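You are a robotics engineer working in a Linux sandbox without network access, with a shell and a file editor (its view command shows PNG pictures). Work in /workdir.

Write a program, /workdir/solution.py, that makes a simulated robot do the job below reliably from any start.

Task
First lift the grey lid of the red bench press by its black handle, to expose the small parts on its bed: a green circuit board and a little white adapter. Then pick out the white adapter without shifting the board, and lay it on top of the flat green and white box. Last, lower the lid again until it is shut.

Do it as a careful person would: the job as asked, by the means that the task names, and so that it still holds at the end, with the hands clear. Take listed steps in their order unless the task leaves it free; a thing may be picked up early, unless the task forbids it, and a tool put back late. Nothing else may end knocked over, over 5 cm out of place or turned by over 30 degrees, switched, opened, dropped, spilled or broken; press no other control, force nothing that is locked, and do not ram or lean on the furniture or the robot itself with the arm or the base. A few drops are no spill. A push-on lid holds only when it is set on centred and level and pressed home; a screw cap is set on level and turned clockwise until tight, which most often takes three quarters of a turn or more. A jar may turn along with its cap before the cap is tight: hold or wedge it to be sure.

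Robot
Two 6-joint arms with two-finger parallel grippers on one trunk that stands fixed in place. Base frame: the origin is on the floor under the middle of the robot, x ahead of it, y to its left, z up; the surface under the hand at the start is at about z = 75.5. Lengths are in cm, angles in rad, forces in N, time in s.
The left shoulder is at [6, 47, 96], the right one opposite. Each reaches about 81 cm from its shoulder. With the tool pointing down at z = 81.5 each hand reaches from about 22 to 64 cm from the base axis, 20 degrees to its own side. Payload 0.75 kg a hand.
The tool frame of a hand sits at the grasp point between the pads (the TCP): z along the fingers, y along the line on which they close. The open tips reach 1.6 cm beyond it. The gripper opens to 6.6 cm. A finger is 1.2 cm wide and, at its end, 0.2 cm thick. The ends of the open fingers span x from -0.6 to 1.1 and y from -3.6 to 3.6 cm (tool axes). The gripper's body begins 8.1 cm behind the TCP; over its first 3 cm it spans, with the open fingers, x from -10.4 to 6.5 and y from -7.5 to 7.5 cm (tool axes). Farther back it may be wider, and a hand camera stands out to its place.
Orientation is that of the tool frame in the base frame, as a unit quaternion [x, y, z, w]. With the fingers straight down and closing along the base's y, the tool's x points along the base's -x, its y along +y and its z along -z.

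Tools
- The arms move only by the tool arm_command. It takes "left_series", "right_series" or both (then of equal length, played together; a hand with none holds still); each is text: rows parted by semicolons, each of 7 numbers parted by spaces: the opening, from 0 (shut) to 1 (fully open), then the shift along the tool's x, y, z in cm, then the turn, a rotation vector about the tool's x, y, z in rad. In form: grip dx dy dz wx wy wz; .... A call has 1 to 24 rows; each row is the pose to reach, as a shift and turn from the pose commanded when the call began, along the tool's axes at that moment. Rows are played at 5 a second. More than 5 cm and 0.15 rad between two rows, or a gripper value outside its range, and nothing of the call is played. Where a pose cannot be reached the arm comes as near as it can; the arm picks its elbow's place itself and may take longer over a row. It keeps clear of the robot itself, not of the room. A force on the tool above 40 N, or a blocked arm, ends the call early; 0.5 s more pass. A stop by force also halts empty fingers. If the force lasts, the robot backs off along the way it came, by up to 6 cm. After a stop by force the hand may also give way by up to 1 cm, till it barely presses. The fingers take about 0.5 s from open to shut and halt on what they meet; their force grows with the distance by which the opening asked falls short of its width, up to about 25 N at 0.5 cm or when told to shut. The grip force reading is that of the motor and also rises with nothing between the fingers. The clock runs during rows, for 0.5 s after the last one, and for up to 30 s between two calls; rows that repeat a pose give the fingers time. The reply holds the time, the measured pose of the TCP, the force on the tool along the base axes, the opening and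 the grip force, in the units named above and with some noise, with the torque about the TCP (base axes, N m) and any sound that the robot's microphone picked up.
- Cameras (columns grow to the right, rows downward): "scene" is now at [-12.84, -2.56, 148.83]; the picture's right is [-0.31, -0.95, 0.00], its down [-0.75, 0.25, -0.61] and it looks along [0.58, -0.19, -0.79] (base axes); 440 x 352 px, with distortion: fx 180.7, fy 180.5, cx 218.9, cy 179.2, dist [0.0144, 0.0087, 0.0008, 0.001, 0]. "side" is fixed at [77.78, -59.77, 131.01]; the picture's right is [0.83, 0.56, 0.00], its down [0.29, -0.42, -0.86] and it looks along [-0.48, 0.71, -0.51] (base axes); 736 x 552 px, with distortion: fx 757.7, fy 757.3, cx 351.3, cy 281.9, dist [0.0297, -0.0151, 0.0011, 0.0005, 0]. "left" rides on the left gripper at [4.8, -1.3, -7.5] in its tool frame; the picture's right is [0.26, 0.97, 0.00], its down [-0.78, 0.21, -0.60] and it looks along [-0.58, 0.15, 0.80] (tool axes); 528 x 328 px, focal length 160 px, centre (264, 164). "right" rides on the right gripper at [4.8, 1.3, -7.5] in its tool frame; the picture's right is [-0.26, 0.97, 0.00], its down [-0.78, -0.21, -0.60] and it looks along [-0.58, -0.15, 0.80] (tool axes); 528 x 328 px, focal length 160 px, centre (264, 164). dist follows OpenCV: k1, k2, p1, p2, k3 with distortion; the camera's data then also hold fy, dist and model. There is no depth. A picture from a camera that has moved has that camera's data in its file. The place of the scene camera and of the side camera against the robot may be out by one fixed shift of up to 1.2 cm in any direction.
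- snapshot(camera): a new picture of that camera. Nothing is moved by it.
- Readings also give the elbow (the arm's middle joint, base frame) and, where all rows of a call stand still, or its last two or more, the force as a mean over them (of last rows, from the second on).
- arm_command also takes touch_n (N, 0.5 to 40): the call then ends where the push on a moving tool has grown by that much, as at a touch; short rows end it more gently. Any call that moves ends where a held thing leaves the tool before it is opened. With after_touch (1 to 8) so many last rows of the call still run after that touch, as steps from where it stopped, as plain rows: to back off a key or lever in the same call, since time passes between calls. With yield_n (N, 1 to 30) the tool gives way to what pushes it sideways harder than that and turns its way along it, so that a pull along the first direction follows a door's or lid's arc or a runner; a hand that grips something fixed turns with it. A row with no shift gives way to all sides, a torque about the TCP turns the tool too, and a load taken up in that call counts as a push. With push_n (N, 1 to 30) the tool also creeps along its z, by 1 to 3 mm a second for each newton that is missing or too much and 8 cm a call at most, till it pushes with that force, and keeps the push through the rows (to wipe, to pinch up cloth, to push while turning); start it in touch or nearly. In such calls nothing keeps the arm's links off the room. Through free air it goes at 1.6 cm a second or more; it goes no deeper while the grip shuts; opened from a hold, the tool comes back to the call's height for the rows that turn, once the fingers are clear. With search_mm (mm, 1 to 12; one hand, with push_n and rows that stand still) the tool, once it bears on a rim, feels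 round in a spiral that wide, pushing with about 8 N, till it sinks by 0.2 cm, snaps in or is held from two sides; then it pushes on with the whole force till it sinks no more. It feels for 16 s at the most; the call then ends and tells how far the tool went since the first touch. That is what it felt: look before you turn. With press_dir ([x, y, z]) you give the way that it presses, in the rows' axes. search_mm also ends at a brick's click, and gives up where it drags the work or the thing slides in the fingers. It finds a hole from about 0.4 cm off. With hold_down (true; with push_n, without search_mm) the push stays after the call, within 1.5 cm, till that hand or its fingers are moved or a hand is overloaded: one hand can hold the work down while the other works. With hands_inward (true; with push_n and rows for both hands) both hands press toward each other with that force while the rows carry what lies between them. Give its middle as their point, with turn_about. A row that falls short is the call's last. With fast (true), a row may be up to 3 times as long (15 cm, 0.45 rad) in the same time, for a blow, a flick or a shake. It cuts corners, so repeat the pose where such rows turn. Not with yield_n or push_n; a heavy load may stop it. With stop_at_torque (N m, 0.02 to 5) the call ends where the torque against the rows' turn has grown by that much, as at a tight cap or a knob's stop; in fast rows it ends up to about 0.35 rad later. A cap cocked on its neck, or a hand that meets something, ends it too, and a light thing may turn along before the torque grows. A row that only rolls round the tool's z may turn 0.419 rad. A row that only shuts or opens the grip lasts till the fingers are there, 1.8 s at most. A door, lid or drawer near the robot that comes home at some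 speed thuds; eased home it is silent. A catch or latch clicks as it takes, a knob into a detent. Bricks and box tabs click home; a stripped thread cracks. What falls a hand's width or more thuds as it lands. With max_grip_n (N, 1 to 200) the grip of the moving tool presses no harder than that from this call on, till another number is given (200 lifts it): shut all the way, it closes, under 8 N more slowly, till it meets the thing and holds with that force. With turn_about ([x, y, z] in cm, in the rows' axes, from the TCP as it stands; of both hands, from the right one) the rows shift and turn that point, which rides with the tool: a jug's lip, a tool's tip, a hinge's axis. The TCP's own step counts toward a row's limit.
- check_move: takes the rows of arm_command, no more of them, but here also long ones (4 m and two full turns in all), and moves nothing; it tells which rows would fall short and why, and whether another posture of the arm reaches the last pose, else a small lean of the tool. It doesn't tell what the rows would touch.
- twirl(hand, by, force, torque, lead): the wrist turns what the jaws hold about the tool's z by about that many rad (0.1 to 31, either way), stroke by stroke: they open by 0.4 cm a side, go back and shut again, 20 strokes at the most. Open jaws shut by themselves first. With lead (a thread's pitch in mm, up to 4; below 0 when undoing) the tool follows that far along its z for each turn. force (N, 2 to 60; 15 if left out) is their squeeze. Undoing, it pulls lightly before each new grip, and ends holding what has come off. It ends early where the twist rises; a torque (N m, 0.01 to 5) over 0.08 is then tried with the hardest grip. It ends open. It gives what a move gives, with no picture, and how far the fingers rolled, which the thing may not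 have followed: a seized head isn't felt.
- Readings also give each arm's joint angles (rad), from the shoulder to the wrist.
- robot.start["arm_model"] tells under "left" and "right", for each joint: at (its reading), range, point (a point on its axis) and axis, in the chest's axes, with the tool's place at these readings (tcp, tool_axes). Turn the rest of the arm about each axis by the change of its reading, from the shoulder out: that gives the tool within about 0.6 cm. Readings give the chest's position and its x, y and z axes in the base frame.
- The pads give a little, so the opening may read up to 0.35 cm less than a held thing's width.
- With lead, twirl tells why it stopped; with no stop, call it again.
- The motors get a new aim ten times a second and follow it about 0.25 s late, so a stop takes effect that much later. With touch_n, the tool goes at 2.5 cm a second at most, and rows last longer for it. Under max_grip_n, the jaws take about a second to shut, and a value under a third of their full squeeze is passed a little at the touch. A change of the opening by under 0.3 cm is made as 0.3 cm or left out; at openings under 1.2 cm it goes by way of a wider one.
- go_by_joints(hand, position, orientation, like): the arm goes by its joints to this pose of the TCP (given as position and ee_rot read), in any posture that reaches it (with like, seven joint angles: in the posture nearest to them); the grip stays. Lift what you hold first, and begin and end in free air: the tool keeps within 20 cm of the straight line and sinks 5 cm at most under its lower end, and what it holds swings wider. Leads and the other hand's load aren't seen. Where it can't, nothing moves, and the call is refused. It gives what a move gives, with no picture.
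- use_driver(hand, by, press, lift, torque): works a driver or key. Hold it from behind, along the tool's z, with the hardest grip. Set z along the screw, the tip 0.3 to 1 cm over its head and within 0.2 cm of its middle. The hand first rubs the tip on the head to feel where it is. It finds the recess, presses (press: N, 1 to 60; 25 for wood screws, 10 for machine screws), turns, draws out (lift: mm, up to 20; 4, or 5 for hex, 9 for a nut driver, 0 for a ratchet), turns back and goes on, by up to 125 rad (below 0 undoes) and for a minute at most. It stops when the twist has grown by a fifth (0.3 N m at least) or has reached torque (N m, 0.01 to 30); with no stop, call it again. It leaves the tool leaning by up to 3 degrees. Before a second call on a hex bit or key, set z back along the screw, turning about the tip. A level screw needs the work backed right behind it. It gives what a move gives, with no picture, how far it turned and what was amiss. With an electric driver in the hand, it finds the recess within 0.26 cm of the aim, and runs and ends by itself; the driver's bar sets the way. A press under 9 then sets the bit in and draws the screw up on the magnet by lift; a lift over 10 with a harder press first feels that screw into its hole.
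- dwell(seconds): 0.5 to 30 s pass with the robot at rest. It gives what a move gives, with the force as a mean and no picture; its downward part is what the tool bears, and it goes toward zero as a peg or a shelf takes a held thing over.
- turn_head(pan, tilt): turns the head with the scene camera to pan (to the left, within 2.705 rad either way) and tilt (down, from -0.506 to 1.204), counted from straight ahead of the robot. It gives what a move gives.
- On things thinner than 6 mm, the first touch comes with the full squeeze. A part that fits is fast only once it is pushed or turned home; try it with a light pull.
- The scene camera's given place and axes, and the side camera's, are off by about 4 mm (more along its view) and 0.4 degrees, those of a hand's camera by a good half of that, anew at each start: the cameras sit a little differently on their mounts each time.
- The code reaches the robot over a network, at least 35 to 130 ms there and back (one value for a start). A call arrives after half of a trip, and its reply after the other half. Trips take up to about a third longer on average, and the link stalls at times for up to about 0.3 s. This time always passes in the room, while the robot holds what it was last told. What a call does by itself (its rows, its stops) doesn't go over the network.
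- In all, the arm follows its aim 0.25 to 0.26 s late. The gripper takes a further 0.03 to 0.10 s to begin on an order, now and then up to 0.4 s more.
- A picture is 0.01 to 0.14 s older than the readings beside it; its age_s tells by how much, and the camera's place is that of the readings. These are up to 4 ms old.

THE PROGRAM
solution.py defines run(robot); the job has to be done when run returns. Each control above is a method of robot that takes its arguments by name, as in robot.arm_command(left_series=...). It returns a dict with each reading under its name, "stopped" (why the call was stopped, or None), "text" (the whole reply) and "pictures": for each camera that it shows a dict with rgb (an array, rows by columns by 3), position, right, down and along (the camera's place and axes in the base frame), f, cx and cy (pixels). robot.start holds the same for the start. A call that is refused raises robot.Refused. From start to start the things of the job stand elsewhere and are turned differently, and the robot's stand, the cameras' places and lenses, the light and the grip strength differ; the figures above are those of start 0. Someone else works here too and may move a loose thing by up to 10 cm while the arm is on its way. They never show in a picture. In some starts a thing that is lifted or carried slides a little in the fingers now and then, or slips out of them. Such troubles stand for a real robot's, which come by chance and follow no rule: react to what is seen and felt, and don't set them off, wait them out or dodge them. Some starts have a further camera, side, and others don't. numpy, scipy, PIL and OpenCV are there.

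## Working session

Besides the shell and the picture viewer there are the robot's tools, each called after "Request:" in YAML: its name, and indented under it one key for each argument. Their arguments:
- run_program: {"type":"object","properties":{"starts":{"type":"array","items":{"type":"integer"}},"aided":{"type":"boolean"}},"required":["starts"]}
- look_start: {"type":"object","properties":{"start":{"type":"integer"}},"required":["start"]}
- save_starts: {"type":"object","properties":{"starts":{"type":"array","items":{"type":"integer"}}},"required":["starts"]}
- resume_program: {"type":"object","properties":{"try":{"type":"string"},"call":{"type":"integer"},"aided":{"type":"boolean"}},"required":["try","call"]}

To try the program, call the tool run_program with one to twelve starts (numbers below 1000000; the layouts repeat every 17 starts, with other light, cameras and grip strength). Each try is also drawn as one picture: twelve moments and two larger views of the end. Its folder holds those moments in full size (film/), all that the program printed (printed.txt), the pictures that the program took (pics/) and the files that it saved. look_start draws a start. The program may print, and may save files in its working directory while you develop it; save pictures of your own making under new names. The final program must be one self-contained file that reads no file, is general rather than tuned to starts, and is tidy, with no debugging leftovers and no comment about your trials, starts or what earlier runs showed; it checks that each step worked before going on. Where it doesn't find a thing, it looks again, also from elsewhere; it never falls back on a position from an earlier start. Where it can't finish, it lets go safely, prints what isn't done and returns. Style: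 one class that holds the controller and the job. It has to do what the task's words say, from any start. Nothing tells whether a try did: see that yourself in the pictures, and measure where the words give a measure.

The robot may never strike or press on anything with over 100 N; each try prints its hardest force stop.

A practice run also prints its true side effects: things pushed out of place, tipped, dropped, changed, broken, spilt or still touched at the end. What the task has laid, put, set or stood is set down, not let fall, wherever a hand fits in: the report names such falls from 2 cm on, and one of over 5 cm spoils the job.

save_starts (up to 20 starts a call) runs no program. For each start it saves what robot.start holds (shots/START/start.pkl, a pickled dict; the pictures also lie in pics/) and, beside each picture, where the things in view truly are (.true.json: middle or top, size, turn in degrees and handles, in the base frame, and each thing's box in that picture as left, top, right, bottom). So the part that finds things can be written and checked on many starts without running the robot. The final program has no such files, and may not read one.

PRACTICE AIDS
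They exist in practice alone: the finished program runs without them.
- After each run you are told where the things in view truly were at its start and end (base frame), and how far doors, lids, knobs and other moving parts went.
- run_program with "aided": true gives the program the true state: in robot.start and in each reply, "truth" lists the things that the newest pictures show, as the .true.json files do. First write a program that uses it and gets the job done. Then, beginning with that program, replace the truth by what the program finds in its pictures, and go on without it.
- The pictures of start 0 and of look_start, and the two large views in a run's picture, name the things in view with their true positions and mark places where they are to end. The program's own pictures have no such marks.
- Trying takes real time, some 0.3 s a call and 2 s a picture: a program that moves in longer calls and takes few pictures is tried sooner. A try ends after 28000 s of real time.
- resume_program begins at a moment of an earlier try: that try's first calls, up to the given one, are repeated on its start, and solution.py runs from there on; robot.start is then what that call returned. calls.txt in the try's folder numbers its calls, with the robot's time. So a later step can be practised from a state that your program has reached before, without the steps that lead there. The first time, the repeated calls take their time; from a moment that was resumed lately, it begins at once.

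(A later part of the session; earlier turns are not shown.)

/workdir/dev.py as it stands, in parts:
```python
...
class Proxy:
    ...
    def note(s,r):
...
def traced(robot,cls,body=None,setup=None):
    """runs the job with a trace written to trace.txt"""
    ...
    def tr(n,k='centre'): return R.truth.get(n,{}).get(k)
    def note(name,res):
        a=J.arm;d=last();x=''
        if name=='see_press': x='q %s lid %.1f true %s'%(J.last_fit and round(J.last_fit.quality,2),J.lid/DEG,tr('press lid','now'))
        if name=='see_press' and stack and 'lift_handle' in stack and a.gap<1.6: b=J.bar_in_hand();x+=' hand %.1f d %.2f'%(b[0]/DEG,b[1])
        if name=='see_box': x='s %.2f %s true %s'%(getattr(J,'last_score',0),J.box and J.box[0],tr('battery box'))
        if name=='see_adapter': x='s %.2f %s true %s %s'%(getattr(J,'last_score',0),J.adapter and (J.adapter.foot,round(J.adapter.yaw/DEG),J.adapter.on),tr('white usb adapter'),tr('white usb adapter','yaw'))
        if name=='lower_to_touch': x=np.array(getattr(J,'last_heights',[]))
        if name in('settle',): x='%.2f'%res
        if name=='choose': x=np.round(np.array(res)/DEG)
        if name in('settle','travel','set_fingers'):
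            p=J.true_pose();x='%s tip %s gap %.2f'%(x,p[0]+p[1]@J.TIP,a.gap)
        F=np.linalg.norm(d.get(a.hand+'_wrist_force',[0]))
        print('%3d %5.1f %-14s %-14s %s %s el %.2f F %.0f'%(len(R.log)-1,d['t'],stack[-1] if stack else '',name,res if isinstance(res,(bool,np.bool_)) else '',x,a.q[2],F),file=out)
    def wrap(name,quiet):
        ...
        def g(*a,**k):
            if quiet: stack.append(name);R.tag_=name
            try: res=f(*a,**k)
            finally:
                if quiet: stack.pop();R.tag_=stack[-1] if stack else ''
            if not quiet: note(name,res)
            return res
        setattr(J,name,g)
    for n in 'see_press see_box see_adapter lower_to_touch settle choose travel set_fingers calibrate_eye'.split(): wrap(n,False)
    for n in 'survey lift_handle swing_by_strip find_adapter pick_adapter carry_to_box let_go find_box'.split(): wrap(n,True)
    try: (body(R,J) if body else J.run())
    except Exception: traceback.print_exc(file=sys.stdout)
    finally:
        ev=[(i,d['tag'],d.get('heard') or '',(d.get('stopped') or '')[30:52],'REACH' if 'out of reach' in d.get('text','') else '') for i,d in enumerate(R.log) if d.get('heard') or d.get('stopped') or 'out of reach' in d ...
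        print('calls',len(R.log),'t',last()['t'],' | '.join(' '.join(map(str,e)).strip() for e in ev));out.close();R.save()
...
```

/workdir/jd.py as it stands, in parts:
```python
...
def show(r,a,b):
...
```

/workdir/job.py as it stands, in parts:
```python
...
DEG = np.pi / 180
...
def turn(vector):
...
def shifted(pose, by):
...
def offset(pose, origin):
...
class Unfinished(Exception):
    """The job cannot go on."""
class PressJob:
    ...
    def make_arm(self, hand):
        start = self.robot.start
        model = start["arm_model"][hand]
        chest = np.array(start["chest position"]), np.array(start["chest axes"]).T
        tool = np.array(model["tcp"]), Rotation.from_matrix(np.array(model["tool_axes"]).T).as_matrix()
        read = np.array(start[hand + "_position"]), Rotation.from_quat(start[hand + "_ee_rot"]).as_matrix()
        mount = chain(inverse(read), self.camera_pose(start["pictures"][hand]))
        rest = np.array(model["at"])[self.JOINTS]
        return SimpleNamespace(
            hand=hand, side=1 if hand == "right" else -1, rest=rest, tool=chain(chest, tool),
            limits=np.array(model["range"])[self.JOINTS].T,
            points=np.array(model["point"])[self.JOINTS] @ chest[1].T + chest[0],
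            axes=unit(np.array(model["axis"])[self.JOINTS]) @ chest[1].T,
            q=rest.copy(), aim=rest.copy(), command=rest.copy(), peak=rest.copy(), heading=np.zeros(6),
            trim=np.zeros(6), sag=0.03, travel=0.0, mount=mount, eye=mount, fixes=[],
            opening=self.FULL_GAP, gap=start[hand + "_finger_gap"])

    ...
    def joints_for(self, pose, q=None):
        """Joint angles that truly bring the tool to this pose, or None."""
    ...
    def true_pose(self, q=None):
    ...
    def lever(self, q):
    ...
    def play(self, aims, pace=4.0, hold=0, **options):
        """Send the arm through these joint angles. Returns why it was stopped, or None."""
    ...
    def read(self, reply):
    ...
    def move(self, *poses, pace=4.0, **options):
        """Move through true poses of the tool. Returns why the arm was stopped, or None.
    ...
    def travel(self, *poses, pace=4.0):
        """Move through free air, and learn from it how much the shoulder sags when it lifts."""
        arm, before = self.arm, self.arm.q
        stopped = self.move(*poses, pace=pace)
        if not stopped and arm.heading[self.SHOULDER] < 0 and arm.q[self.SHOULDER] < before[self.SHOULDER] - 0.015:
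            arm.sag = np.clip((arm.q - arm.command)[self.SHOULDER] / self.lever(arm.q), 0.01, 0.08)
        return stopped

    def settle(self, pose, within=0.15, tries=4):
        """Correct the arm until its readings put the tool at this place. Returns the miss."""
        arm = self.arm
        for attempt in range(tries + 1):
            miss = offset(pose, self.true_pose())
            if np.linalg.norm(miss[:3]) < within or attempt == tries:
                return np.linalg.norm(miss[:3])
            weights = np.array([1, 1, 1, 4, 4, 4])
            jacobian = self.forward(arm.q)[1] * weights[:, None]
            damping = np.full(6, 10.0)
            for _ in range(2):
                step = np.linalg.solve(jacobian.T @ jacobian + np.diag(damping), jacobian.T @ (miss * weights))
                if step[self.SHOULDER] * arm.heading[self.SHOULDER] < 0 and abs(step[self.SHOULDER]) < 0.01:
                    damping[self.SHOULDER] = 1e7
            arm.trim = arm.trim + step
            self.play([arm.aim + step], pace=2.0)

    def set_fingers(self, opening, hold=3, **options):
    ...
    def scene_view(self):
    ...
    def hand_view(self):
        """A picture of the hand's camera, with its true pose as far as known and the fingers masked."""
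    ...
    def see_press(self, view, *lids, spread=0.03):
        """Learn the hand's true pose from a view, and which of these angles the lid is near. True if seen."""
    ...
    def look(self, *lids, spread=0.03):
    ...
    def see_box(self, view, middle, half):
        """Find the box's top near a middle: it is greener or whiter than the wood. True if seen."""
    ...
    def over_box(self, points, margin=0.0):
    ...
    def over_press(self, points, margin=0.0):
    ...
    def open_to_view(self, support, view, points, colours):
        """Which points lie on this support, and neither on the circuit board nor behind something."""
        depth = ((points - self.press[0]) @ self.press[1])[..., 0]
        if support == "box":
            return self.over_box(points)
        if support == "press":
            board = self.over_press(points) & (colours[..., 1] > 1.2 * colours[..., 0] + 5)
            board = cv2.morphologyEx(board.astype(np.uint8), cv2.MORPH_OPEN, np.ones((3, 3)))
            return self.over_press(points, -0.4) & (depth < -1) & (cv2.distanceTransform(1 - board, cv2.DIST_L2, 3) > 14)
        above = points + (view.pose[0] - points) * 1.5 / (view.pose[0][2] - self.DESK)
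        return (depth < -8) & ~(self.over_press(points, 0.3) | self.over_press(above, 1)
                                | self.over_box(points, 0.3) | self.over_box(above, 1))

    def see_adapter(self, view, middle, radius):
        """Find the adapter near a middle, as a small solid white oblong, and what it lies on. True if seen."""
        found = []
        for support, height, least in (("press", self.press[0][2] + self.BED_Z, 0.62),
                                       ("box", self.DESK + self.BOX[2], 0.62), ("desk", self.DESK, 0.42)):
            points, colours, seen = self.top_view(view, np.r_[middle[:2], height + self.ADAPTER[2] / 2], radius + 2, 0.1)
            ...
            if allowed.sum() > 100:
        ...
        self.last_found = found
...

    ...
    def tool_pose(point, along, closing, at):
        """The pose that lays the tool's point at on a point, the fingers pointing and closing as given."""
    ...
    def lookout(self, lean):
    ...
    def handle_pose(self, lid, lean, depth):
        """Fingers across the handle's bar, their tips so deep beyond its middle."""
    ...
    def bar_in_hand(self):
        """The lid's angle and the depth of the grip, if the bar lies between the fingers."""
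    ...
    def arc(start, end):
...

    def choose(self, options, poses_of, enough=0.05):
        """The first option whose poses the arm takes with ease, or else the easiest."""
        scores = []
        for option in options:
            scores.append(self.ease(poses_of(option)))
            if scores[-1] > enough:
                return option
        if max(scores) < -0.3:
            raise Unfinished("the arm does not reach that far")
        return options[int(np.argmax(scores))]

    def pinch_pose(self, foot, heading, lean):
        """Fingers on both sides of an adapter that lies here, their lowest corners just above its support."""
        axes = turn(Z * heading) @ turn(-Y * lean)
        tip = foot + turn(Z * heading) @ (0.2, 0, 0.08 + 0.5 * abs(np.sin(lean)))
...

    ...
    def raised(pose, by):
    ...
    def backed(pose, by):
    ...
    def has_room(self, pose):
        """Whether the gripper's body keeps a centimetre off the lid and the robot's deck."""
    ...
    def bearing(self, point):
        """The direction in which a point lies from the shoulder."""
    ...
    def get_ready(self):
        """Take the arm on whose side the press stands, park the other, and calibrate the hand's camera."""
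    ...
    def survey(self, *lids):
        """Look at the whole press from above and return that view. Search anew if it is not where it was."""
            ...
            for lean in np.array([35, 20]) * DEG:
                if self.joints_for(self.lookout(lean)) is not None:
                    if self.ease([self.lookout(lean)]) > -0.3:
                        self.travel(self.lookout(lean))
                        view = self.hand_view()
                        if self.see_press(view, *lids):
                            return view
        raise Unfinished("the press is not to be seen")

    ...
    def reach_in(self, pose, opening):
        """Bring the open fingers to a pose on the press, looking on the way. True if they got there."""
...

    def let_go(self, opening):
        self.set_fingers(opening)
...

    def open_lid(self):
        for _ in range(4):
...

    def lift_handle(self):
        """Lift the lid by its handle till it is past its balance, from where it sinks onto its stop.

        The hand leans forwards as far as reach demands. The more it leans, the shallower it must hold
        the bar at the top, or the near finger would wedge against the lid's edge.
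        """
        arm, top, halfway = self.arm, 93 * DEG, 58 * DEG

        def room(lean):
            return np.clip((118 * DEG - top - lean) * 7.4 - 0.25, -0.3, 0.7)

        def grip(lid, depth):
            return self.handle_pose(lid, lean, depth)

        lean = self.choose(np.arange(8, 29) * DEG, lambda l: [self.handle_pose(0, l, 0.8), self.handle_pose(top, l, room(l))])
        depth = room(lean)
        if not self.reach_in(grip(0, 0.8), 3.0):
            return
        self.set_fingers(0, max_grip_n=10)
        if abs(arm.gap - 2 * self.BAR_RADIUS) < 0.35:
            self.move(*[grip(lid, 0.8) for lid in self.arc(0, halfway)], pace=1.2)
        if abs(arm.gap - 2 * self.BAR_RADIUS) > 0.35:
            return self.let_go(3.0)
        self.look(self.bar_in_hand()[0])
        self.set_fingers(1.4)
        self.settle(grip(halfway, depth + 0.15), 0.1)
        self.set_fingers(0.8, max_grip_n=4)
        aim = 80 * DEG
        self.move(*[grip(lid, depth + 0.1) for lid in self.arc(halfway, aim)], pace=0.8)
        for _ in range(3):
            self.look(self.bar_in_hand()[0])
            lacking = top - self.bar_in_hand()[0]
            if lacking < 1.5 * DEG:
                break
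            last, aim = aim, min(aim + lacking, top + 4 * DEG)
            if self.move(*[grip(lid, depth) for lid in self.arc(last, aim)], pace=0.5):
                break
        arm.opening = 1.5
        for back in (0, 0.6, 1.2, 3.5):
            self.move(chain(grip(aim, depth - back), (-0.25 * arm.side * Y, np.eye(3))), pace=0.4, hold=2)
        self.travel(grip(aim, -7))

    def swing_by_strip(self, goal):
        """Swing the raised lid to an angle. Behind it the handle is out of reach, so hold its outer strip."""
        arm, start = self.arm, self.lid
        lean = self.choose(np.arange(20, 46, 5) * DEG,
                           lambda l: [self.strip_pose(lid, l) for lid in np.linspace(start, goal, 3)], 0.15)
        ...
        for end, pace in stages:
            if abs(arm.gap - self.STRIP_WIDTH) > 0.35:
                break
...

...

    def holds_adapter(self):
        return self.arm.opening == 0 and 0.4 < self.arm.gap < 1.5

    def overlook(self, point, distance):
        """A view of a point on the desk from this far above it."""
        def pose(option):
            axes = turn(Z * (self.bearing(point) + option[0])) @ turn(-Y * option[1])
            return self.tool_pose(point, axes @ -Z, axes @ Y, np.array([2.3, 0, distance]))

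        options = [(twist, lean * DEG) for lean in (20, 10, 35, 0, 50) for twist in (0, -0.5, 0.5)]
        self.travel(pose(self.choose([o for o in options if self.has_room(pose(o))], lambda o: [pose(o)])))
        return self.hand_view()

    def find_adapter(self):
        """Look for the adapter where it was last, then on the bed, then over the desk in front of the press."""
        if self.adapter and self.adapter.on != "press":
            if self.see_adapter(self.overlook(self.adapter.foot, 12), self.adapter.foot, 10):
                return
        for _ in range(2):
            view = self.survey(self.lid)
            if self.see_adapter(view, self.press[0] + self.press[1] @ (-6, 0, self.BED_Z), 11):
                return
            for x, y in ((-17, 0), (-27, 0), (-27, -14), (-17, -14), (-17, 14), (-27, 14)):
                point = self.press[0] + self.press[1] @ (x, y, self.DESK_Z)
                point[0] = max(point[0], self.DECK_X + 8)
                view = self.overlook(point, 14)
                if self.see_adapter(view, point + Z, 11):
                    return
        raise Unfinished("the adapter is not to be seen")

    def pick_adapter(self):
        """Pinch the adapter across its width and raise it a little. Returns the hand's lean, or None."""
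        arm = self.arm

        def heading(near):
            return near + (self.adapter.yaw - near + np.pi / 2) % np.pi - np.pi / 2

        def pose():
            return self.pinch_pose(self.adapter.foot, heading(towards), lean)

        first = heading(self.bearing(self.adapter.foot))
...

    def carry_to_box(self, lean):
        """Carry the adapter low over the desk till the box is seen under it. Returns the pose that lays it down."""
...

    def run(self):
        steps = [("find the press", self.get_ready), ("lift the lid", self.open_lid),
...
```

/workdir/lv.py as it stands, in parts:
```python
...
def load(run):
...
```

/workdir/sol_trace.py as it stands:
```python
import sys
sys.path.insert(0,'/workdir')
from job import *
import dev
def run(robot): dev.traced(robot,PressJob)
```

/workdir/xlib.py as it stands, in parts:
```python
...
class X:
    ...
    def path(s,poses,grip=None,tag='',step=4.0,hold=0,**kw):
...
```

```bash
cd /workdir && python - <<'EOF'
s=open('job.py').read()
def between(a,b,new):
    global s
    i=s.index(a);j=s.index(b,i)
    s=s[:i]+new+s[j:]
def rep(a,b):
    global s
    assert s.count(a)==1,(a,s.count(a))
    s=s.replace(a,b)
rep('self.BED_Z, 0.62),','self.BED_Z, 0.64),')
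rep('("desk", self.DESK, 0.42)','("desk", self.DESK, 0.34)')
rep('''self.over_press(points, -0.4) & (depth < -1) & (cv2.distanceTransform(1 - board, cv2.DIST_L2, 3) > 14)''',
    '''self.over_press(points) & (np.abs(depth + 5.5) < 4.5) & (cv2.distanceTransform(1 - board, cv2.DIST_L2, 3) > 14)''')
rep("trim=np.zeros(6), sag=0.03,","trim=np.zeros(6), sag=0.035,")
rep("            arm.sag = np.clip((arm.q - arm.command)[self.SHOULDER] / self.lever(arm.q), 0.01, 0.08)",
    "            arm.sag += 0.6 * (np.clip((arm.q - arm.command)[self.SHOULDER] / self.lever(arm.q), 0.01, 0.08) - arm.sag)")
rep("            self.play([arm.aim + step], pace=2.0)\n",'''            self.play([arm.aim + step], pace=2.0, hold=1)

    def raise_shoulder(self, angle, pace):
        """Lift the whole arm about its shoulder, which is possible at any reach."""
        self.play([self.arm.aim - angle * np.eye(6)[self.SHOULDER]], pace)
''')
between("    def choose(","    def pinch_pose",'''    def choose(self, options, poses_of, enough=0.05):
        """The first option whose poses the arm takes with ease, or else the easiest."""
        best, best_ease = None, -0.3
        for option in options:
            ease = self.ease(poses_of(option))
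            if ease > enough:
                return option
            if ease > best_ease:
                best, best_ease = option, ease
        if best is None:
            raise Unfinished("the arm does not reach that far")
        return best

''')
rep('''                if self.joints_for(self.lookout(lean)) is not None:
                    if self.ease([self.lookout(lean)]) > -0.3:
                        self.travel(self.lookout(lean))
                        view = self.hand_view()
                        if self.see_press(view, *lids):
                            return view
''','''                if self.ease([self.lookout(lean)]) > -0.3:
                    self.travel(self.lookout(lean))
                    view = self.hand_view()
                    if self.see_press(view, *lids):
                        return view
''')
between("    def let_go(","    def open_lid",'''    def holds(self, width, within=0.35):
        return self.arm.opening == 0 and abs(self.arm.gap - width) < within

    def withdraw(self):
        for pace in (1.0, 4.0):
            pose = self.backed(self.true_pose(), 4)
            if self.joints_for(pose) is None:
                self.raise_shoulder(0.06, pace)
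            else:
                self.travel(pose, pace=pace)

    def let_go(self, opening):
        self.set_fingers(opening)
        self.withdraw()

''')
between("    def lift_handle(","    def swing_by_strip",'''    def lift_handle(self):
        """Lift the lid by its handle till it stands upright or leans back, from where it sinks onto its stop.

        The hand leans forwards as far as reach demands. The more it leans, the shallower it must hold
        the bar at the top, or the near finger would wedge against the lid's edge. The bar rolls between
        the pads on the way, which lets the depth of the grip change little by little.
        """
        def grip(option, lid, deeper=0.0):
            last = np.clip((118 * DEG - sum(option)) * 7.4 - 0.15, 0.05, 0.7)
            return np.interp(lid, (0, 75 * DEG), (min(last + 0.55, 0.75), last)) + deeper

        def pose(option, lid, deeper=0.0):
            return self.handle_pose(lid, option[1], grip(option, lid, deeper))

        options = np.array([(93, lean) for lean in range(8, 25, 2)] + [(91, 26), (90, 27)]) * DEG
        option = self.choose(options, lambda o: [pose(o, 0), pose(o, o[0])])
        if not self.reach_in(pose(option, 0), 3.0):
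            return
        self.set_fingers(0, max_grip_n=6)
        top, deeper = option[0], 0.0
        for stage in range(1, 9):
            if not self.holds(2 * self.BAR_RADIUS):
                return self.let_go(3.0)
            aim = stage * 10 * DEG
            self.move(pose(option, aim, deeper), pace=0.8)
            if stage in (4, 6, 8):
                self.look(self.bar_in_hand()[0])
            lacking = grip(option, aim) - self.bar_in_hand()[1]
            deeper = np.clip(deeper + 0.6 * (lacking if stage < 7 else max(lacking, 0)), -0.5, 0.6)
            self.note_stage(aim, deeper)
        for _ in range(3):
            lacking = top - self.bar_in_hand()[0]
            if lacking < 1.2 * DEG or aim > top + 4 * DEG or not self.holds(2 * self.BAR_RADIUS):
                break
            last, aim = aim, min(aim + lacking, top + 5 * DEG)
            self.move(*[pose(option, lid, deeper) for lid in self.arc(last, aim)], pace=0.5, hold=1)
            self.look(self.bar_in_hand()[0])
        if self.bar_in_hand()[0] < 86 * DEG and self.holds(2 * self.BAR_RADIUS):
            self.move(*[pose(option, lid) for lid in self.arc(aim, 0)], pace=0.5)
            return self.let_go(3.0)
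        self.set_fingers(1.5)
        self.raise_shoulder(0.03, 0.3)
        self.withdraw()

    def note_stage(self, *a):
        pass

''')
rep("            if abs(arm.gap - self.STRIP_WIDTH) > 0.35:","            if not self.holds(self.STRIP_WIDTH):")
rep("        arm, start = self.arm, self.lid\n","        start = self.lid\n")
between("    def holds_adapter(","    def run(self)",'''    def holds_adapter(self):
        return self.holds(self.ADAPTER[1], 0.6)

    def overlook(self, point):
        """Look for the adapter round a point on the desk, if the hand can get over it. True if seen."""
        for lean in np.array([20, 10, 35, 0, 50]) * DEG:
            for twist in (0, -0.5, 0.5):
                axes = turn(Z * (self.bearing(point) + twist)) @ turn(-Y * lean)
                pose = self.tool_pose(point, axes @ -Z, axes @ Y, np.array([2.3, 0, 14]))
                if self.has_room(pose) and self.ease([pose]) > -0.1:
                    self.travel(pose)
                    view = self.hand_view()
                    self.see_box(view, point, 20)
                    return self.see_adapter(view, point, 12)
        return False

    def find_adapter(self):
        """Look for the adapter where it was last, then on the bed, then over the desk. True if seen."""
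        if self.adapter and self.adapter.on != "press" and self.overlook(self.adapter.foot):
            return True
        if self.see_adapter(self.survey(self.lid), self.press[0] + self.press[1] @ (-6, 0, 0), 11):
            return True
        for depth, aside in ((-14, 0), (-23, 0), (-32, 0), (-27, -16), (-17, -16), (-17, 16), (-27, 16)):
            point = self.press[0] + self.press[1] @ (depth, aside, self.DESK_Z)
            if self.overlook(np.r_[max(point[0], self.DECK_X + 7), point[1:]]):
                return True
        return False

    def pick_adapter(self):
        """Pinch the adapter across its width and raise it a little. Returns the hand's lean, or None."""
        def heading(near):
            return near + (self.adapter.yaw - near + np.pi / 2) % np.pi - np.pi / 2

        def pose():
            return self.pinch_pose(self.adapter.foot, heading(towards - twist) + twist, lean)

        foot, first = self.adapter.foot, heading(self.bearing(self.adapter.foot))
        options = [(first + flip + twist * DEG, lean * DEG, twist * DEG)
                   for flip in (0, -np.pi, np.pi) for leans in ((20, 25, 30, 15), (35, 10, 40, 0, -10, -20, -30))
                   for twist in (0, 10, -10, 20, -20) for lean in leans]
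        options = [option for option in options if self.has_room(self.pinch_pose(foot, *option[:2]))]
        towards, lean, twist = self.choose(
            options, lambda o: [self.backed(self.pinch_pose(foot, *o[:2]), back) for back in (0, 8)], 0.1)
        self.arm.opening = 2.6
        for back in (8, 2.2, 2.2):
            self.travel(self.backed(pose(), back))
            if back < 3:
                self.settle(self.backed(pose(), back))
            view, expected = self.hand_view(), self.adapter.foot
            if self.adapter.on == "press":
                self.see_press(view, self.lid)
            if not self.see_adapter(view, expected, 4):
                self.withdraw()
                return None
            if back < 3 and np.linalg.norm(self.adapter.foot - expected) < 0.4:
                break
        self.settle(self.backed(pose(), 2.2), 0.12)
        self.move(self.raised(pose(), 0.9), pace=1.0)
        self.settle(self.raised(pose(), 0.9))
        if self.lower_to_touch(pose()):
            self.set_fingers(0, max_grip_n=15)
        if self.holds_adapter():
            lifted = self.raised(self.true_pose(), self.CARRY_HEIGHT - self.adapter.foot[2])
            self.travel(lifted, pace=0.8)
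            self.settle(lifted, 0.5, tries=2)
        if self.holds_adapter():
            return lean
        self.let_go(2.6)
        return None

    def lower_to_touch(self, pose):
        """Lower the hand until it stays behind its aim. True if it then rests at about this pose."""
        heights = [self.true_pose()[0][2] - pose[0][2]]
        for aim in np.arange(heights[0] - 0.3, -3.2, -0.3):
            self.move(self.raised(pose, aim), pace=0.4, hold=1)
            heights.append(self.true_pose()[0][2] - pose[0][2])
            self.last_heights = heights
            if (heights[-1] < min(1.2, heights[0] - 0.2) and heights[-1] > aim + 0.4
                    and len(heights) > 3 and heights[-1] > heights[-3] - 0.15):
                break
        return abs(heights[-1]) < 1.2

    def find_box(self):
        """Find the box with the head's camera, turning the head if need be. True if seen."""
        for pan in (None, -0.4, 0.4, 0):
            if pan is not None:
                self.robot.turn_head(pan=pan, tilt=1.0)
            if self.see_box(self.scene_view(), np.array([35, 0]), 48):
                return True
        return False

    def way_to(self, goal, count):
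        """Poses on a straight line from the present one to a goal; the hand turns mostly late."""
        start = self.true_pose()
        way = offset(goal, start)
        return [shifted(start, way * np.repeat([share, share ** 2], 3)) for share in np.arange(1, count + 1) / count]

    def laying_pose(self, lean):
        """A pose within reach that lays the adapter, picked at this lean, on the middle of the box."""
        middle = self.box[0]
        best_heading = self.bearing(middle) + np.pi * (lean < 0)
        changes = sorted(((twist, more) for twist in range(-180, 180, 20) for more in range(-25, 26, 5)),
                         key=lambda change: abs(change[0]) + 4 * abs(change[1]))
        poses = (self.pinch_pose(middle, best_heading + twist * DEG, lean + more * DEG) for twist, more in changes)
        return self.choose(filter(self.has_room, poses), lambda pose: self.way_to(pose, 3)[1:] + [self.backed(pose, 4)], 0.1)

    def glide(self, goal):
        """Move level in short stretches, low enough for a slip to do no harm. True if the adapter is still held."""
        count = int(np.linalg.norm(goal[0] - self.true_pose()[0]) / 8) + 1
        way = self.way_to(goal, 4 * count)
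        for first in range(0, len(way), 4):
            self.travel(*way[first:first + 4], pace=1.6)
            if not self.holds_adapter():
                position, axes = self.true_pose()
                self.adapter.foot = np.r_[(position + axes @ self.TIP)[:2], self.DESK]
                self.adapter.on = "box" if self.over_box(self.adapter.foot, -1.5) else "desk"
                return False
            self.settle(way[first + 3], 0.6, tries=1)
        return True

    def lay_adapter(self, lean):
        """Carry the adapter until the box is seen under it, and set it down there."""
        start, foot = self.true_pose(), self.adapter.foot
        for _ in range(4):
            if not self.find_box():
                break
            for _ in range(3):
                middle, pose = self.box[0], self.laying_pose(lean)
                if not self.glide(self.raised(pose, self.CARRY_HEIGHT - middle[2])):
                    return self.let_go(2.4)
                if not self.see_box(self.hand_view(), middle, 18):
                    break
                if np.linalg.norm(self.box[0] - middle) < 2:
                    on_box = self.lower_to_touch((pose[0] + self.box[0] - middle, pose[1])) and self.holds_adapter()
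                    self.adapter.foot, self.adapter.on = self.box[0], "box" if on_box else "desk"
                    return self.let_go(2.4)
            if not self.glide(start):
                return self.let_go(2.4)
        self.lower_to_touch(self.raised(start, foot[2] - self.CARRY_HEIGHT))
        raise Unfinished("the box is not to be seen")

    def move_adapter(self):
        for _ in range(7):
            if not (self.find_adapter() or self.find_adapter()):
                if self.adapter and self.adapter.on == "box":
                    return
                raise Unfinished("the adapter is not to be seen")
            if self.adapter.on == "box" and self.over_box(self.adapter.foot, -1):
                return
            lean = self.pick_adapter()
            if lean is not None:
                self.lay_adapter(lean)
        raise Unfinished("the adapter does not get onto the box")

''')
open('job.py','w').write(s)
d=open('dev.py').read()
d=d.replace("""'s %.2f %s true %s %s'%(getattr(J,'last_score',0),J.adapter""","""'s %s %s true %s %s'%(' '.join('%s%.2f'%(f.on[0],f.score) for f in J.last_found),J.adapter""")
d=d.replace("        if name=='choose': x=np.round(np.array(res)/DEG)\n","""        if name=='choose':
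            if isinstance(res,tuple) and np.ndim(res[0]): ax=res[1];x='heading %.0f lean %.0f'%(np.arctan2(-ax[0,1],ax[1,1])/DEG,-np.arcsin(ax[2,0])/DEG)
            else: x=np.round(np.array(res)/DEG)
        if name=='note_stage': b=J.bar_in_hand();x='hand %.1f d %.2f deeper %.2f gap %.2f'%(b[0]/DEG,b[1],args[1],a.gap)
""")
d=d.replace("def note(name,res):","def note(name,res,args):").replace("note(name,res)\n","note(name,res,a)\n")
d=d.replace("set_fingers calibrate_eye'","set_fingers calibrate_eye note_stage raise_shoulder'").replace("carry_to_box","lay_adapter").replace("('settle','travel','set_fingers')","('settle','travel','set_fingers','raise_shoulder')")
open('dev.py','w').write(d)
EOF
cat > solution.py <<'EOF'
import sys
sys.path.insert(0,'/workdir')
from job import *
import dev
def body(R,J):
    J.get_ready();J.open_lid()
def run(robot): dev.traced(robot,PressJob,body)
EOF
python -c "import job,dev"
```

```text
(no output)
```

Request:
run_program:
  starts: [21,4]
  aided: true

```text
start 21: the program ran to its end; ended at 47 s after 37 calls; force stops 3, the hardest at 40 N; side effects: none; picture: runs/014_start21/film.png
truly, at the start (base frame, cm): press lid middle [58.9, -13.5, 79.2], turned to -0.7 degrees (shut 0.0, open 110.0); battery box middle [37.3, 0.0, 76.4], turned 156.0 degrees; steel screw dish middle [57.7, 10.0, 76.8], turned 90.0 degrees; blue glue brush middle [55.5, 23.1, 76.3], turned 92.0 degrees; glue tin middle [57.5, 1.5, 76.9], turned -90.0 degrees; steel tweezers middle [57.3, 36.0, 76.3], turned 86.0 degrees; tweezer arm middle [57.6, 34.9, 76.3], turned to -0.0 degrees (shut 0.0, open 4.0); bonding press middle [58.3, -13.5, 77.7], turned -90.0 degrees; green circuit board middle [58.4, -17.5, 77.6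], turned 90.0 degrees
truly, at the end (base frame, cm): press lid middle [65.4, -13.5, 83.7], turned to 110.0 degrees (shut 0.0, open 110.0); white usb adapter middle [58.1, -9.5, 77.8], turned 90.0 degrees; battery box middle [37.3, 0.0, 76.4], turned 156.0 degrees; green circuit board middle [58.4, -17.5, 77.6], turned 90.0 degrees; bonding press middle [58.3, -13.5, 77.7], turned -90.0 degrees; glue tin middle [57.5, 1.5, 76.9], turned -90.0 degrees; wireless charging pad middle [58.0, -30.0, 77.0], turned -90.0 degrees; steel screw dish middle [57.7, 10.0, 76.8], turned 90.0 degrees; tape roll middle [71.2, 4.5, 77.0], turned 90.0 degrees; test button middle [55.0, -41.0, 77.5], slid to -0.0 (shut 0.0, open 0.2); spray head middle [80.1, 4.5, 88.4], turned 128.0 degrees; spray trigger middle [81.5, 2.8, 95.2], turned to -0.0 degrees (shut 0.0, open 22.0); glass cleaner bottle middle [79.0, 6.0, 85.6], turned 128.0 degrees; small black battery middle [71.7, 10.0, 76.2], turned 82.0 degrees; battery tester middle [57.0, -45.0, 78.2], turned -90.0 degrees; screen warming plate middle [75.0, -41.0, 79.8], turned -90.0 degrees
truly, parts that move: press lid turns from 0 (shut) to 110 (open) degrees: -0.7 at the start, -0.9 to 110 on the way, 110 at the end; tweezer arm turns from 0 (shut) to 4 (open) degrees: -0 at the start, -0 to -0 on the way, -0 at the end; spray trigger turns from 0 (shut) to 22 (open) degrees: -0 at the start, -0 to -0 on the way, -0 at the end; test button slides from 0 (shut) to 2 (open) mm: -0 at the start, -0 to -0 on the way, -0 at the end; heat switch turns from -12 (shut) to 12 (open) degrees: -12 at the start, -12 to -12 on the way, -12 at the end
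calls 37 t 47.2 26 lift_handle   the force on the tool | 27 lift_handle   the force on the tool | 32 lift_handle   the force on the tool

start 4: the program ran to its end; ended at 77 s after 61 calls; force stops 3, the hardest at 40 N; side effects: none; picture: runs/014_start4/film.png
truly, at the start (base frame, cm): press lid middle [58.9, -13.5, 79.2], turned to -0.7 degrees (shut 0.0, open 110.0); battery box middle [37.3, 0.0, 76.4], turned 156.0 degrees; steel screw dish middle [57.7, 10.0, 76.8], turned 90.0 degrees; glue tin middle [57.5, 1.5, 76.9], turned -90.0 degrees; blue glue brush middle [55.5, 23.1, 76.3], turned 92.0 degrees; green circuit board middle [58.4, -17.5, 77.6], turned 90.0 degrees; wireless charging pad middle [58.0, -30.0, 77.0], turned -90.0 degrees; bonding press middle [58.3, -13.5, 77.7], turned -90.0 degrees; test button middle [55.0, -41.0, 77.5], slid to -0.0 (shut 0.0, open 0.2); steel tweezers middle [57.3, 36.0, 76.3], turned 86.0 degrees; tweezer arm middle [57.6, 34.9, 76.3], turned to -0.0 degrees (shut 0.0, open 4.0); battery tester middle [57.0, -45.0, 78.2], turned -90.0 degrees; tape roll middle [71.2, 4.5, 77.0], turned 90.0 degrees; small black battery middle [71.7, 10.0, 76.2], turned 82.0 degrees
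truly, at the end (base frame, cm): press lid middle [65.4, -13.5, 83.7], turned to 110.0 degrees (shut 0.0, open 110.0); white usb adapter middle [58.1, -9.5, 77.8], turned 90.0 degrees; battery box middle [37.3, 0.0, 76.4], turned 156.0 degrees; green circuit board middle [58.4, -17.5, 77.6], turned 90.0 degrees; bonding press middle [58.3, -13.5, 77.7], turned -90.0 degrees; glue tin middle [57.5, 1.5, 76.9], turned -90.0 degrees; wireless charging pad middle [58.0, -30.0, 77.0], turned -90.0 degrees; steel screw dish middle [57.7, 10.0, 76.8], turned 90.0 degrees; tape roll middle [71.2, 4.5, 77.0], turned 90.0 degrees; test button middle [55.0, -41.0, 77.5], slid to -0.0 (shut 0.0, open 0.2); spray head middle [80.1, 4.5, 88.4], turned 128.0 degrees; spray trigger middle [81.5, 2.8, 95.2], turned to -0.0 degrees (shut 0.0, open 22.0); glass cleaner bottle middle [79.0, 6.0, 85.6], turned 128.0 degrees; small black battery middle [71.7, 10.0, 76.2], turned 82.0 degrees; battery tester middle [57.0, -45.0, 78.2], turned -90.0 degrees; screen warming plate middle [75.0, -41.0, 79.8], turned -90.0 degrees
truly, parts that move: press lid turns from 0 (shut) to 110 (open) degrees: -0.7 at the start, -1.1 to 110 on the way, 110 at the end; test button slides from 0 (shut) to 2 (open) mm: -0 at the start, -0 to -0 on the way, -0 at the end; tweezer arm turns from 0 (shut) to 4 (open) degrees: -0 at the start, -0 to -0 on the way, -0 at the end; spray trigger turns from 0 (shut) to 22 (open) degrees: -0 at the start, -0 to -0 on the way, -0 at the end; heat switch turns from -12 (shut) to 12 (open) degrees: -12 at the start, -12 to -12 on the way, -12 at the end
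calls 61 t 77.0 28 lift_handle   the force on the tool | 32 lift_handle   the force on the tool | 33 lift_handle   the force on the tool
```

```bash
cd /workdir && for r in 014_start21 014_start4; do echo $r; sed -n '12,$p' runs/$r/trace.txt | cut -c1-150; done
```

```text
014_start21
 12  19.9 lift_handle    settle          0.08 tip [ 55.55 -16.56  84.43] gap 2.99 el 1.56 F 19
 13  21.0 lift_handle    settle          0.06 tip [ 56.67 -15.35  82.45] gap 2.99 el 1.49 F 18
 14  23.6 lift_handle    set_fingers      tip [ 56.5  -14.9   82.25] gap 0.99 el 1.49 F 6
 15  24.6 lift_handle    note_stage      hand -0.8 d 0.38 deeper 0.09 gap 1.01 el 1.46 F 18
 16  25.5 lift_handle    note_stage      hand 8.2 d 0.39 deeper 0.13 gap 1.03 el 1.41 F 36
 17  26.6 lift_handle    note_stage      hand 21.5 d 0.39 deeper 0.12 gap 1.03 el 1.34 F 34
 19  27.6 lift_handle    see_press      True q 0.88 lid 33.7 true 34.1 hand 33.2 d 0.51 el 1.25 F 33
 19  27.6 lift_handle    note_stage      hand 33.2 d 0.51 deeper -0.00 gap 1.03 el 1.25 F 33
 20  29.2 lift_handle    note_stage      hand 43.1 d 0.45 deeper -0.13 gap 1.03 el 1.16 F 32
 22  30.2 lift_handle    see_press      True q 0.8 lid 54.0 true 54.6 hand 53.4 d 0.44 el 1.06 F 31
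 22  30.2 lift_handle    note_stage      hand 53.4 d 0.44 deeper -0.30 gap 1.03 el 1.06 F 31
 23  31.6 lift_handle    note_stage      hand 63.2 d 0.28 deeper -0.30 gap 1.01 el 0.95 F 33
 25  32.8 lift_handle    see_press      True q 0.89 lid 76.3 true 76.6 hand 75.4 d 0.29 el 0.79 F 34
 25  32.8 lift_handle    note_stage      hand 75.4 d 0.29 deeper -0.30 gap 1.01 el 0.79 F 34
 29  37.4 lift_handle    see_press      True q 0.96 lid 88.3 true 88.7 hand 87.4 d 0.33 el 0.59 F 26
 30  39.0 lift_handle    set_fingers      tip [ 68.24 -15.2   87.61] gap 1.54 el 0.60 F 12
 31  40.9 lift_handle    raise_shoulder   tip [ 69.26 -16.34  90.26] gap 1.50 el 0.58 F 18
 33  42.9 lift_handle    travel           tip [ 67.54 -17.98  93.87] gap 1.50 el 0.81 F 32
 34  43.8 lift_handle    travel           tip [ 66.   -19.69  97.2 ] gap 1.50 el 0.94 F 31
 35  47.2 survey         travel           tip [ 52.58 -14.12  93.1 ] gap 1.50 el 1.39 F 23
 36  47.2 survey         see_press      True q 0.85 lid 109.4 true 110.0 el 1.39 F 23
014_start4
 13  21.5 lift_handle    settle          0.07 tip [ 54.96 -16.42  84.49] gap 3.01 el 1.58 F 7
 15  23.9 lift_handle    settle          0.13 tip [ 55.98 -15.11  82.4 ] gap 3.01 el 1.51 F 15
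 16  26.5 lift_handle    set_fingers      tip [ 55.97 -14.99  82.32] gap 0.99 el 1.51 F 9
 17  27.5 lift_handle    note_stage      hand 3.3 d 0.72 deeper -0.12 gap 0.99 el 1.48 F 17
 18  28.8 lift_handle    note_stage      hand 9.0 d 0.70 deeper -0.27 gap 0.99 el 1.44 F 17
 19  30.1 lift_handle    note_stage      hand 21.3 d 0.48 deeper -0.33 gap 0.99 el 1.38 F 27
 21  31.1 lift_handle    see_press      True q 0.87 lid 32.9 true 32.4 hand 32.3 d 0.38 el 1.29 F 31
 21  31.1 lift_handle    note_stage      hand 32.3 d 0.38 deeper -0.37 gap 0.99 el 1.29 F 31
 22  32.9 lift_handle    note_stage      hand 44.2 d 0.22 deeper -0.37 gap 0.99 el 1.20 F 31
 24  34.0 lift_handle    see_press      True q 0.75 lid 55.7 true 55.3 hand 54.9 d 0.23 el 1.09 F 32
 24  34.0 lift_handle    note_stage      hand 54.9 d 0.23 deeper -0.41 gap 0.99 el 1.09 F 32
 25  35.5 lift_handle    note_stage      hand 64.9 d 0.14 deeper -0.41 gap 0.99 el 0.99 F 33
 27  36.6 lift_handle    see_press      True q 0.88 lid 75.9 true 75.8 hand 74.9 d 0.23 el 0.85 F 34
 27  36.6 lift_handle    note_stage      hand 74.9 d 0.23 deeper -0.41 gap 0.99 el 0.85 F 34
 30  40.2 lift_handle    see_press      True q 0.88 lid 90.0 true 89.8 hand 88.8 d 0.14 el 0.60 F 28
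 31  41.9 lift_handle    set_fingers      tip [ 67.73 -14.54  87.57] gap 1.52 el 0.61 F 12
 32  43.2 lift_handle    raise_shoulder   tip [ 67.64 -14.46  87.67] gap 1.49 el 0.62 F 9
 34  45.4 lift_handle    travel           tip [ 66.27 -16.32  90.81] gap 1.49 el 0.82 F 36
 35  46.2 lift_handle    travel           tip [ 65.   -18.05  94.2 ] gap 1.49 el 0.95 F 30
 36  49.7 survey         travel           tip [ 51.78 -14.05  92.99] gap 1.49 el 1.40 F 23
 37  49.7 survey         see_press      True q 0.75 lid 88.5 true 88.2 el 1.40 F 23
 37  49.7 swing_by_strip choose          35.0 el 1.40 F 23
 38  52.9 swing_by_strip travel           tip [ 59.29 -21.6   93.42] gap 3.29 el 1.32 F 22
 39  52.9 swing_by_strip see_press      True q 0.89 lid 88.3 true 88.2 el 1.31 F 22
 40  54.9 swing_by_strip travel           tip [ 62.39 -21.26  88.87] gap 3.29 el 1.22 F 17
 44  59.0 swing_by_strip settle          0.19 tip [ 62.54 -21.39  89.16] gap 3.29 el 1.20 F 5
 45  59.0 swing_by_strip see_press      True q 0.71 lid 88.5 true 88.2 el 1.19 F 5
 49  63.7 swing_by_strip settle          0.11 tip [ 62.66 -21.62  89.14] gap 3.29 el 1.19 F 18
 53  68.0 swing_by_strip settle          0.10 tip [ 64.06 -21.44  87.07] gap 3.29 el 1.12 F 25
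 54  69.8 swing_by_strip set_fingers      tip [ 64.16 -21.51  87.21] gap 2.39 el 1.11 F 17
 56  72.9 let_go         set_fingers      tip [ 66.6  -21.25  86.81] gap 3.19 el 0.96 F 28
 57  74.5 let_go         travel           tip [ 64.4  -21.21  90.45] gap 3.19 el 1.07 F 29
 58  75.6 let_go         travel           tip [ 62.2  -21.23  94.02] gap 3.19 el 1.15 F 26
 59  77.0 survey         travel           tip [ 51.88 -14.21  92.95] gap 3.19 el 1.40 F 23
 60  77.0 survey         see_press      True q 0.81 lid 109.6 true 110.0 el 1.39 F 23
```

```bash
cd /workdir && python - <<'EOF'
from jd import *
show('014_start21',22,35);print();show('014_start4',25,36)
L=load('014_start4')
for i in (28,32,33): print(L[i]['stopped'])
EOF
```

```text
24 32.8 3 dc [ -11   74 -134  -14   58   18] dq [ -12   84 -153  -16   63   20] c-q [-15  -3   6 -13 -14  -7] sag 0.039 [-33. -11.  -1.] 1.01 88.98 76.5 
26 35.3 7 dc [ -14  138 -238  -20   97   30] dq [ -16  133 -241  -18  108   34] c-q [-13   2   9 -15 -25 -11] sag 0.039 [-15.  -7.  -1.] 0.99 88.46 88.9 
27 36.4 2 dc [  0 -53  15   0  -9 -10] dq [  4  -9  17  -5 -12  -7] c-q [-16 -42   7 -10 -22 -14] sag 0.039 [-10.  -3.   1.] 1.01 88.46 88.8 
28 37.4 2 dc [ 0 53 -7  0  0  0] dq [  0 -14  30   5 -23 -10] c-q [-16  25 -30 -15   1  -4] sag 0.039 [20. 10. 13.] 0.99 88.41 88.7 
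30 39.0 3 dc [0 0 0 0 0 0] dq [ 0  0 -5 -3 -3 -3] c-q [-16  25 -25 -12   4  -1] sag 0.039 [-10.  -1.   6.] 1.54 88.6 88.1 
31 40.9 7 dc [  0 -83   0   0   0   0] dq [-18 -30 -14  -9   0  -6] c-q [  2 -28 -11  -3   4   5] sag 0.039 [16.  6. -5.] 1.5 91.19 110.0 
32 41.9 5 dc [ -24 -182  234   34  -46  -56] dq [ -2 -33  36   7  -9 -10] c-q [ -20 -177  187   24  -33  -41] sag 0.039 [-28. -11.  -2.] 1.5 92.16 110.0 
33 42.9 2 dc [0 0 0 0 0 0] dq [ -15 -143  187   23  -44  -42] c-q [ -5 -34   0   1  11   1] sag 0.039 [30. 11.  1.] 1.5 94.82 110.0 
34 43.8 2 dc [ -19 -134  147   20  -13  -36] dq [ -19 -127  127   12   -7  -26] c-q [ -5 -41  19   9   5  -9] sag 0.034 [29. 11.  1.] 1.5 98.07 110.0 

26 36.6 2 dc [ -11   71 -127  -15   55   18] dq [ -10   70 -131  -14   56   16] c-q [-14  11 -15  -9   4  -6] sag 0.037 [-32. -11.  -1.] 0.99 89.03 75.5 
28 39.2 7 dc [ -14  139 -244  -25  103   34] dq [ -16  141 -258  -27  122   44] c-q [-13   9  -1  -7 -15 -16] sag 0.037 [-10.  -3.  -0.] 0.99 88.53 89.7 
29 40.2 2 dc [  0  -8  14   0  -8 -10] dq [ 0 -3  9 -1 -5 -6] c-q [-12   4   4  -6 -19 -20] sag 0.037 [24. 11. 10.] 0.99 88.49 89.8 
31 41.9 3 dc [0 0 0 0 0 0] dq [ 0  0 -2  0 -7 -6] c-q [-12   4   6  -6 -12 -14] sag 0.037 [7. 6. 8.] 1.52 88.66 89.1 
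32 43.2 7 dc [  0 -73   0   0   0   0] dq [ 2 -7 11  0 -6 -4] c-q [-14 -61  -5  -6  -6 -10] sag 0.037 [-8. -3. -0.] 1.49 88.68 88.9 
33 44.4 5 dc [  -8 -139  214   36  -30  -39] dq [ -4 -47  48   5  -3  -9] c-q [ -18 -153  161   24  -33  -40] sag 0.037 [-18.  -8.   2.] 1.49 90.09 88.2 
34 45.4 2 dc [0 0 0 0 0 0] dq [ -16 -109  151   23  -35  -42] c-q [ -2 -44  10   1   2   2] sag 0.037 [34. 13.  0.] 1.49 91.76 88.2 
35 46.2 1 dc [ -22 -126  132   18   -4  -36] dq [ -19 -127  129   15   -9  -31] c-q [ -5 -44  13   5   8  -3] sag 0.039 [27. 11. -1.] 1.49 95.15 88.2 
stopped in row 7 (right hand): the force on the tool passed its limit at 40 N (the readings are from after the stop); the commanded pose is now the measured one
stopped in row 4 (right hand): the force on the tool passed its limit at 40 N (the readings are from after the stop); the commanded pose is now the measured one
stopped in row 3 (right hand): the force on the tool passed its limit at 40 N (the readings are from after the stop); the commanded pose is now the measured one
```

```bash
cd /workdir && python - <<'EOF'
s=open('job.py').read()
def rep(a,b):
    global s
    assert s.count(a)==1,(a,s.count(a))
    s=s.replace(a,b)
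rep('''        """Lift the whole arm about its shoulder, which is possible at any reach."""
        self.play([self.arm.aim - angle * np.eye(6)[self.SHOULDER]], pace)
''','''        """Lift the arm about its shoulder. With the elbow opening a little, their frictions cancel in the force."""
        aim = self.arm.aim.copy()
        aim[[self.SHOULDER, self.ELBOW]] -= angle, 0.012
        self.play([aim], pace)
''')
rep("* 7.4 - 0.15, 0.05, 0.7)","* 7.4 - 0.2, 0, 0.7)")
open('job.py','w').write(s)
EOF
cp sol_trace.py solution.py
```

```text
(no output)
```

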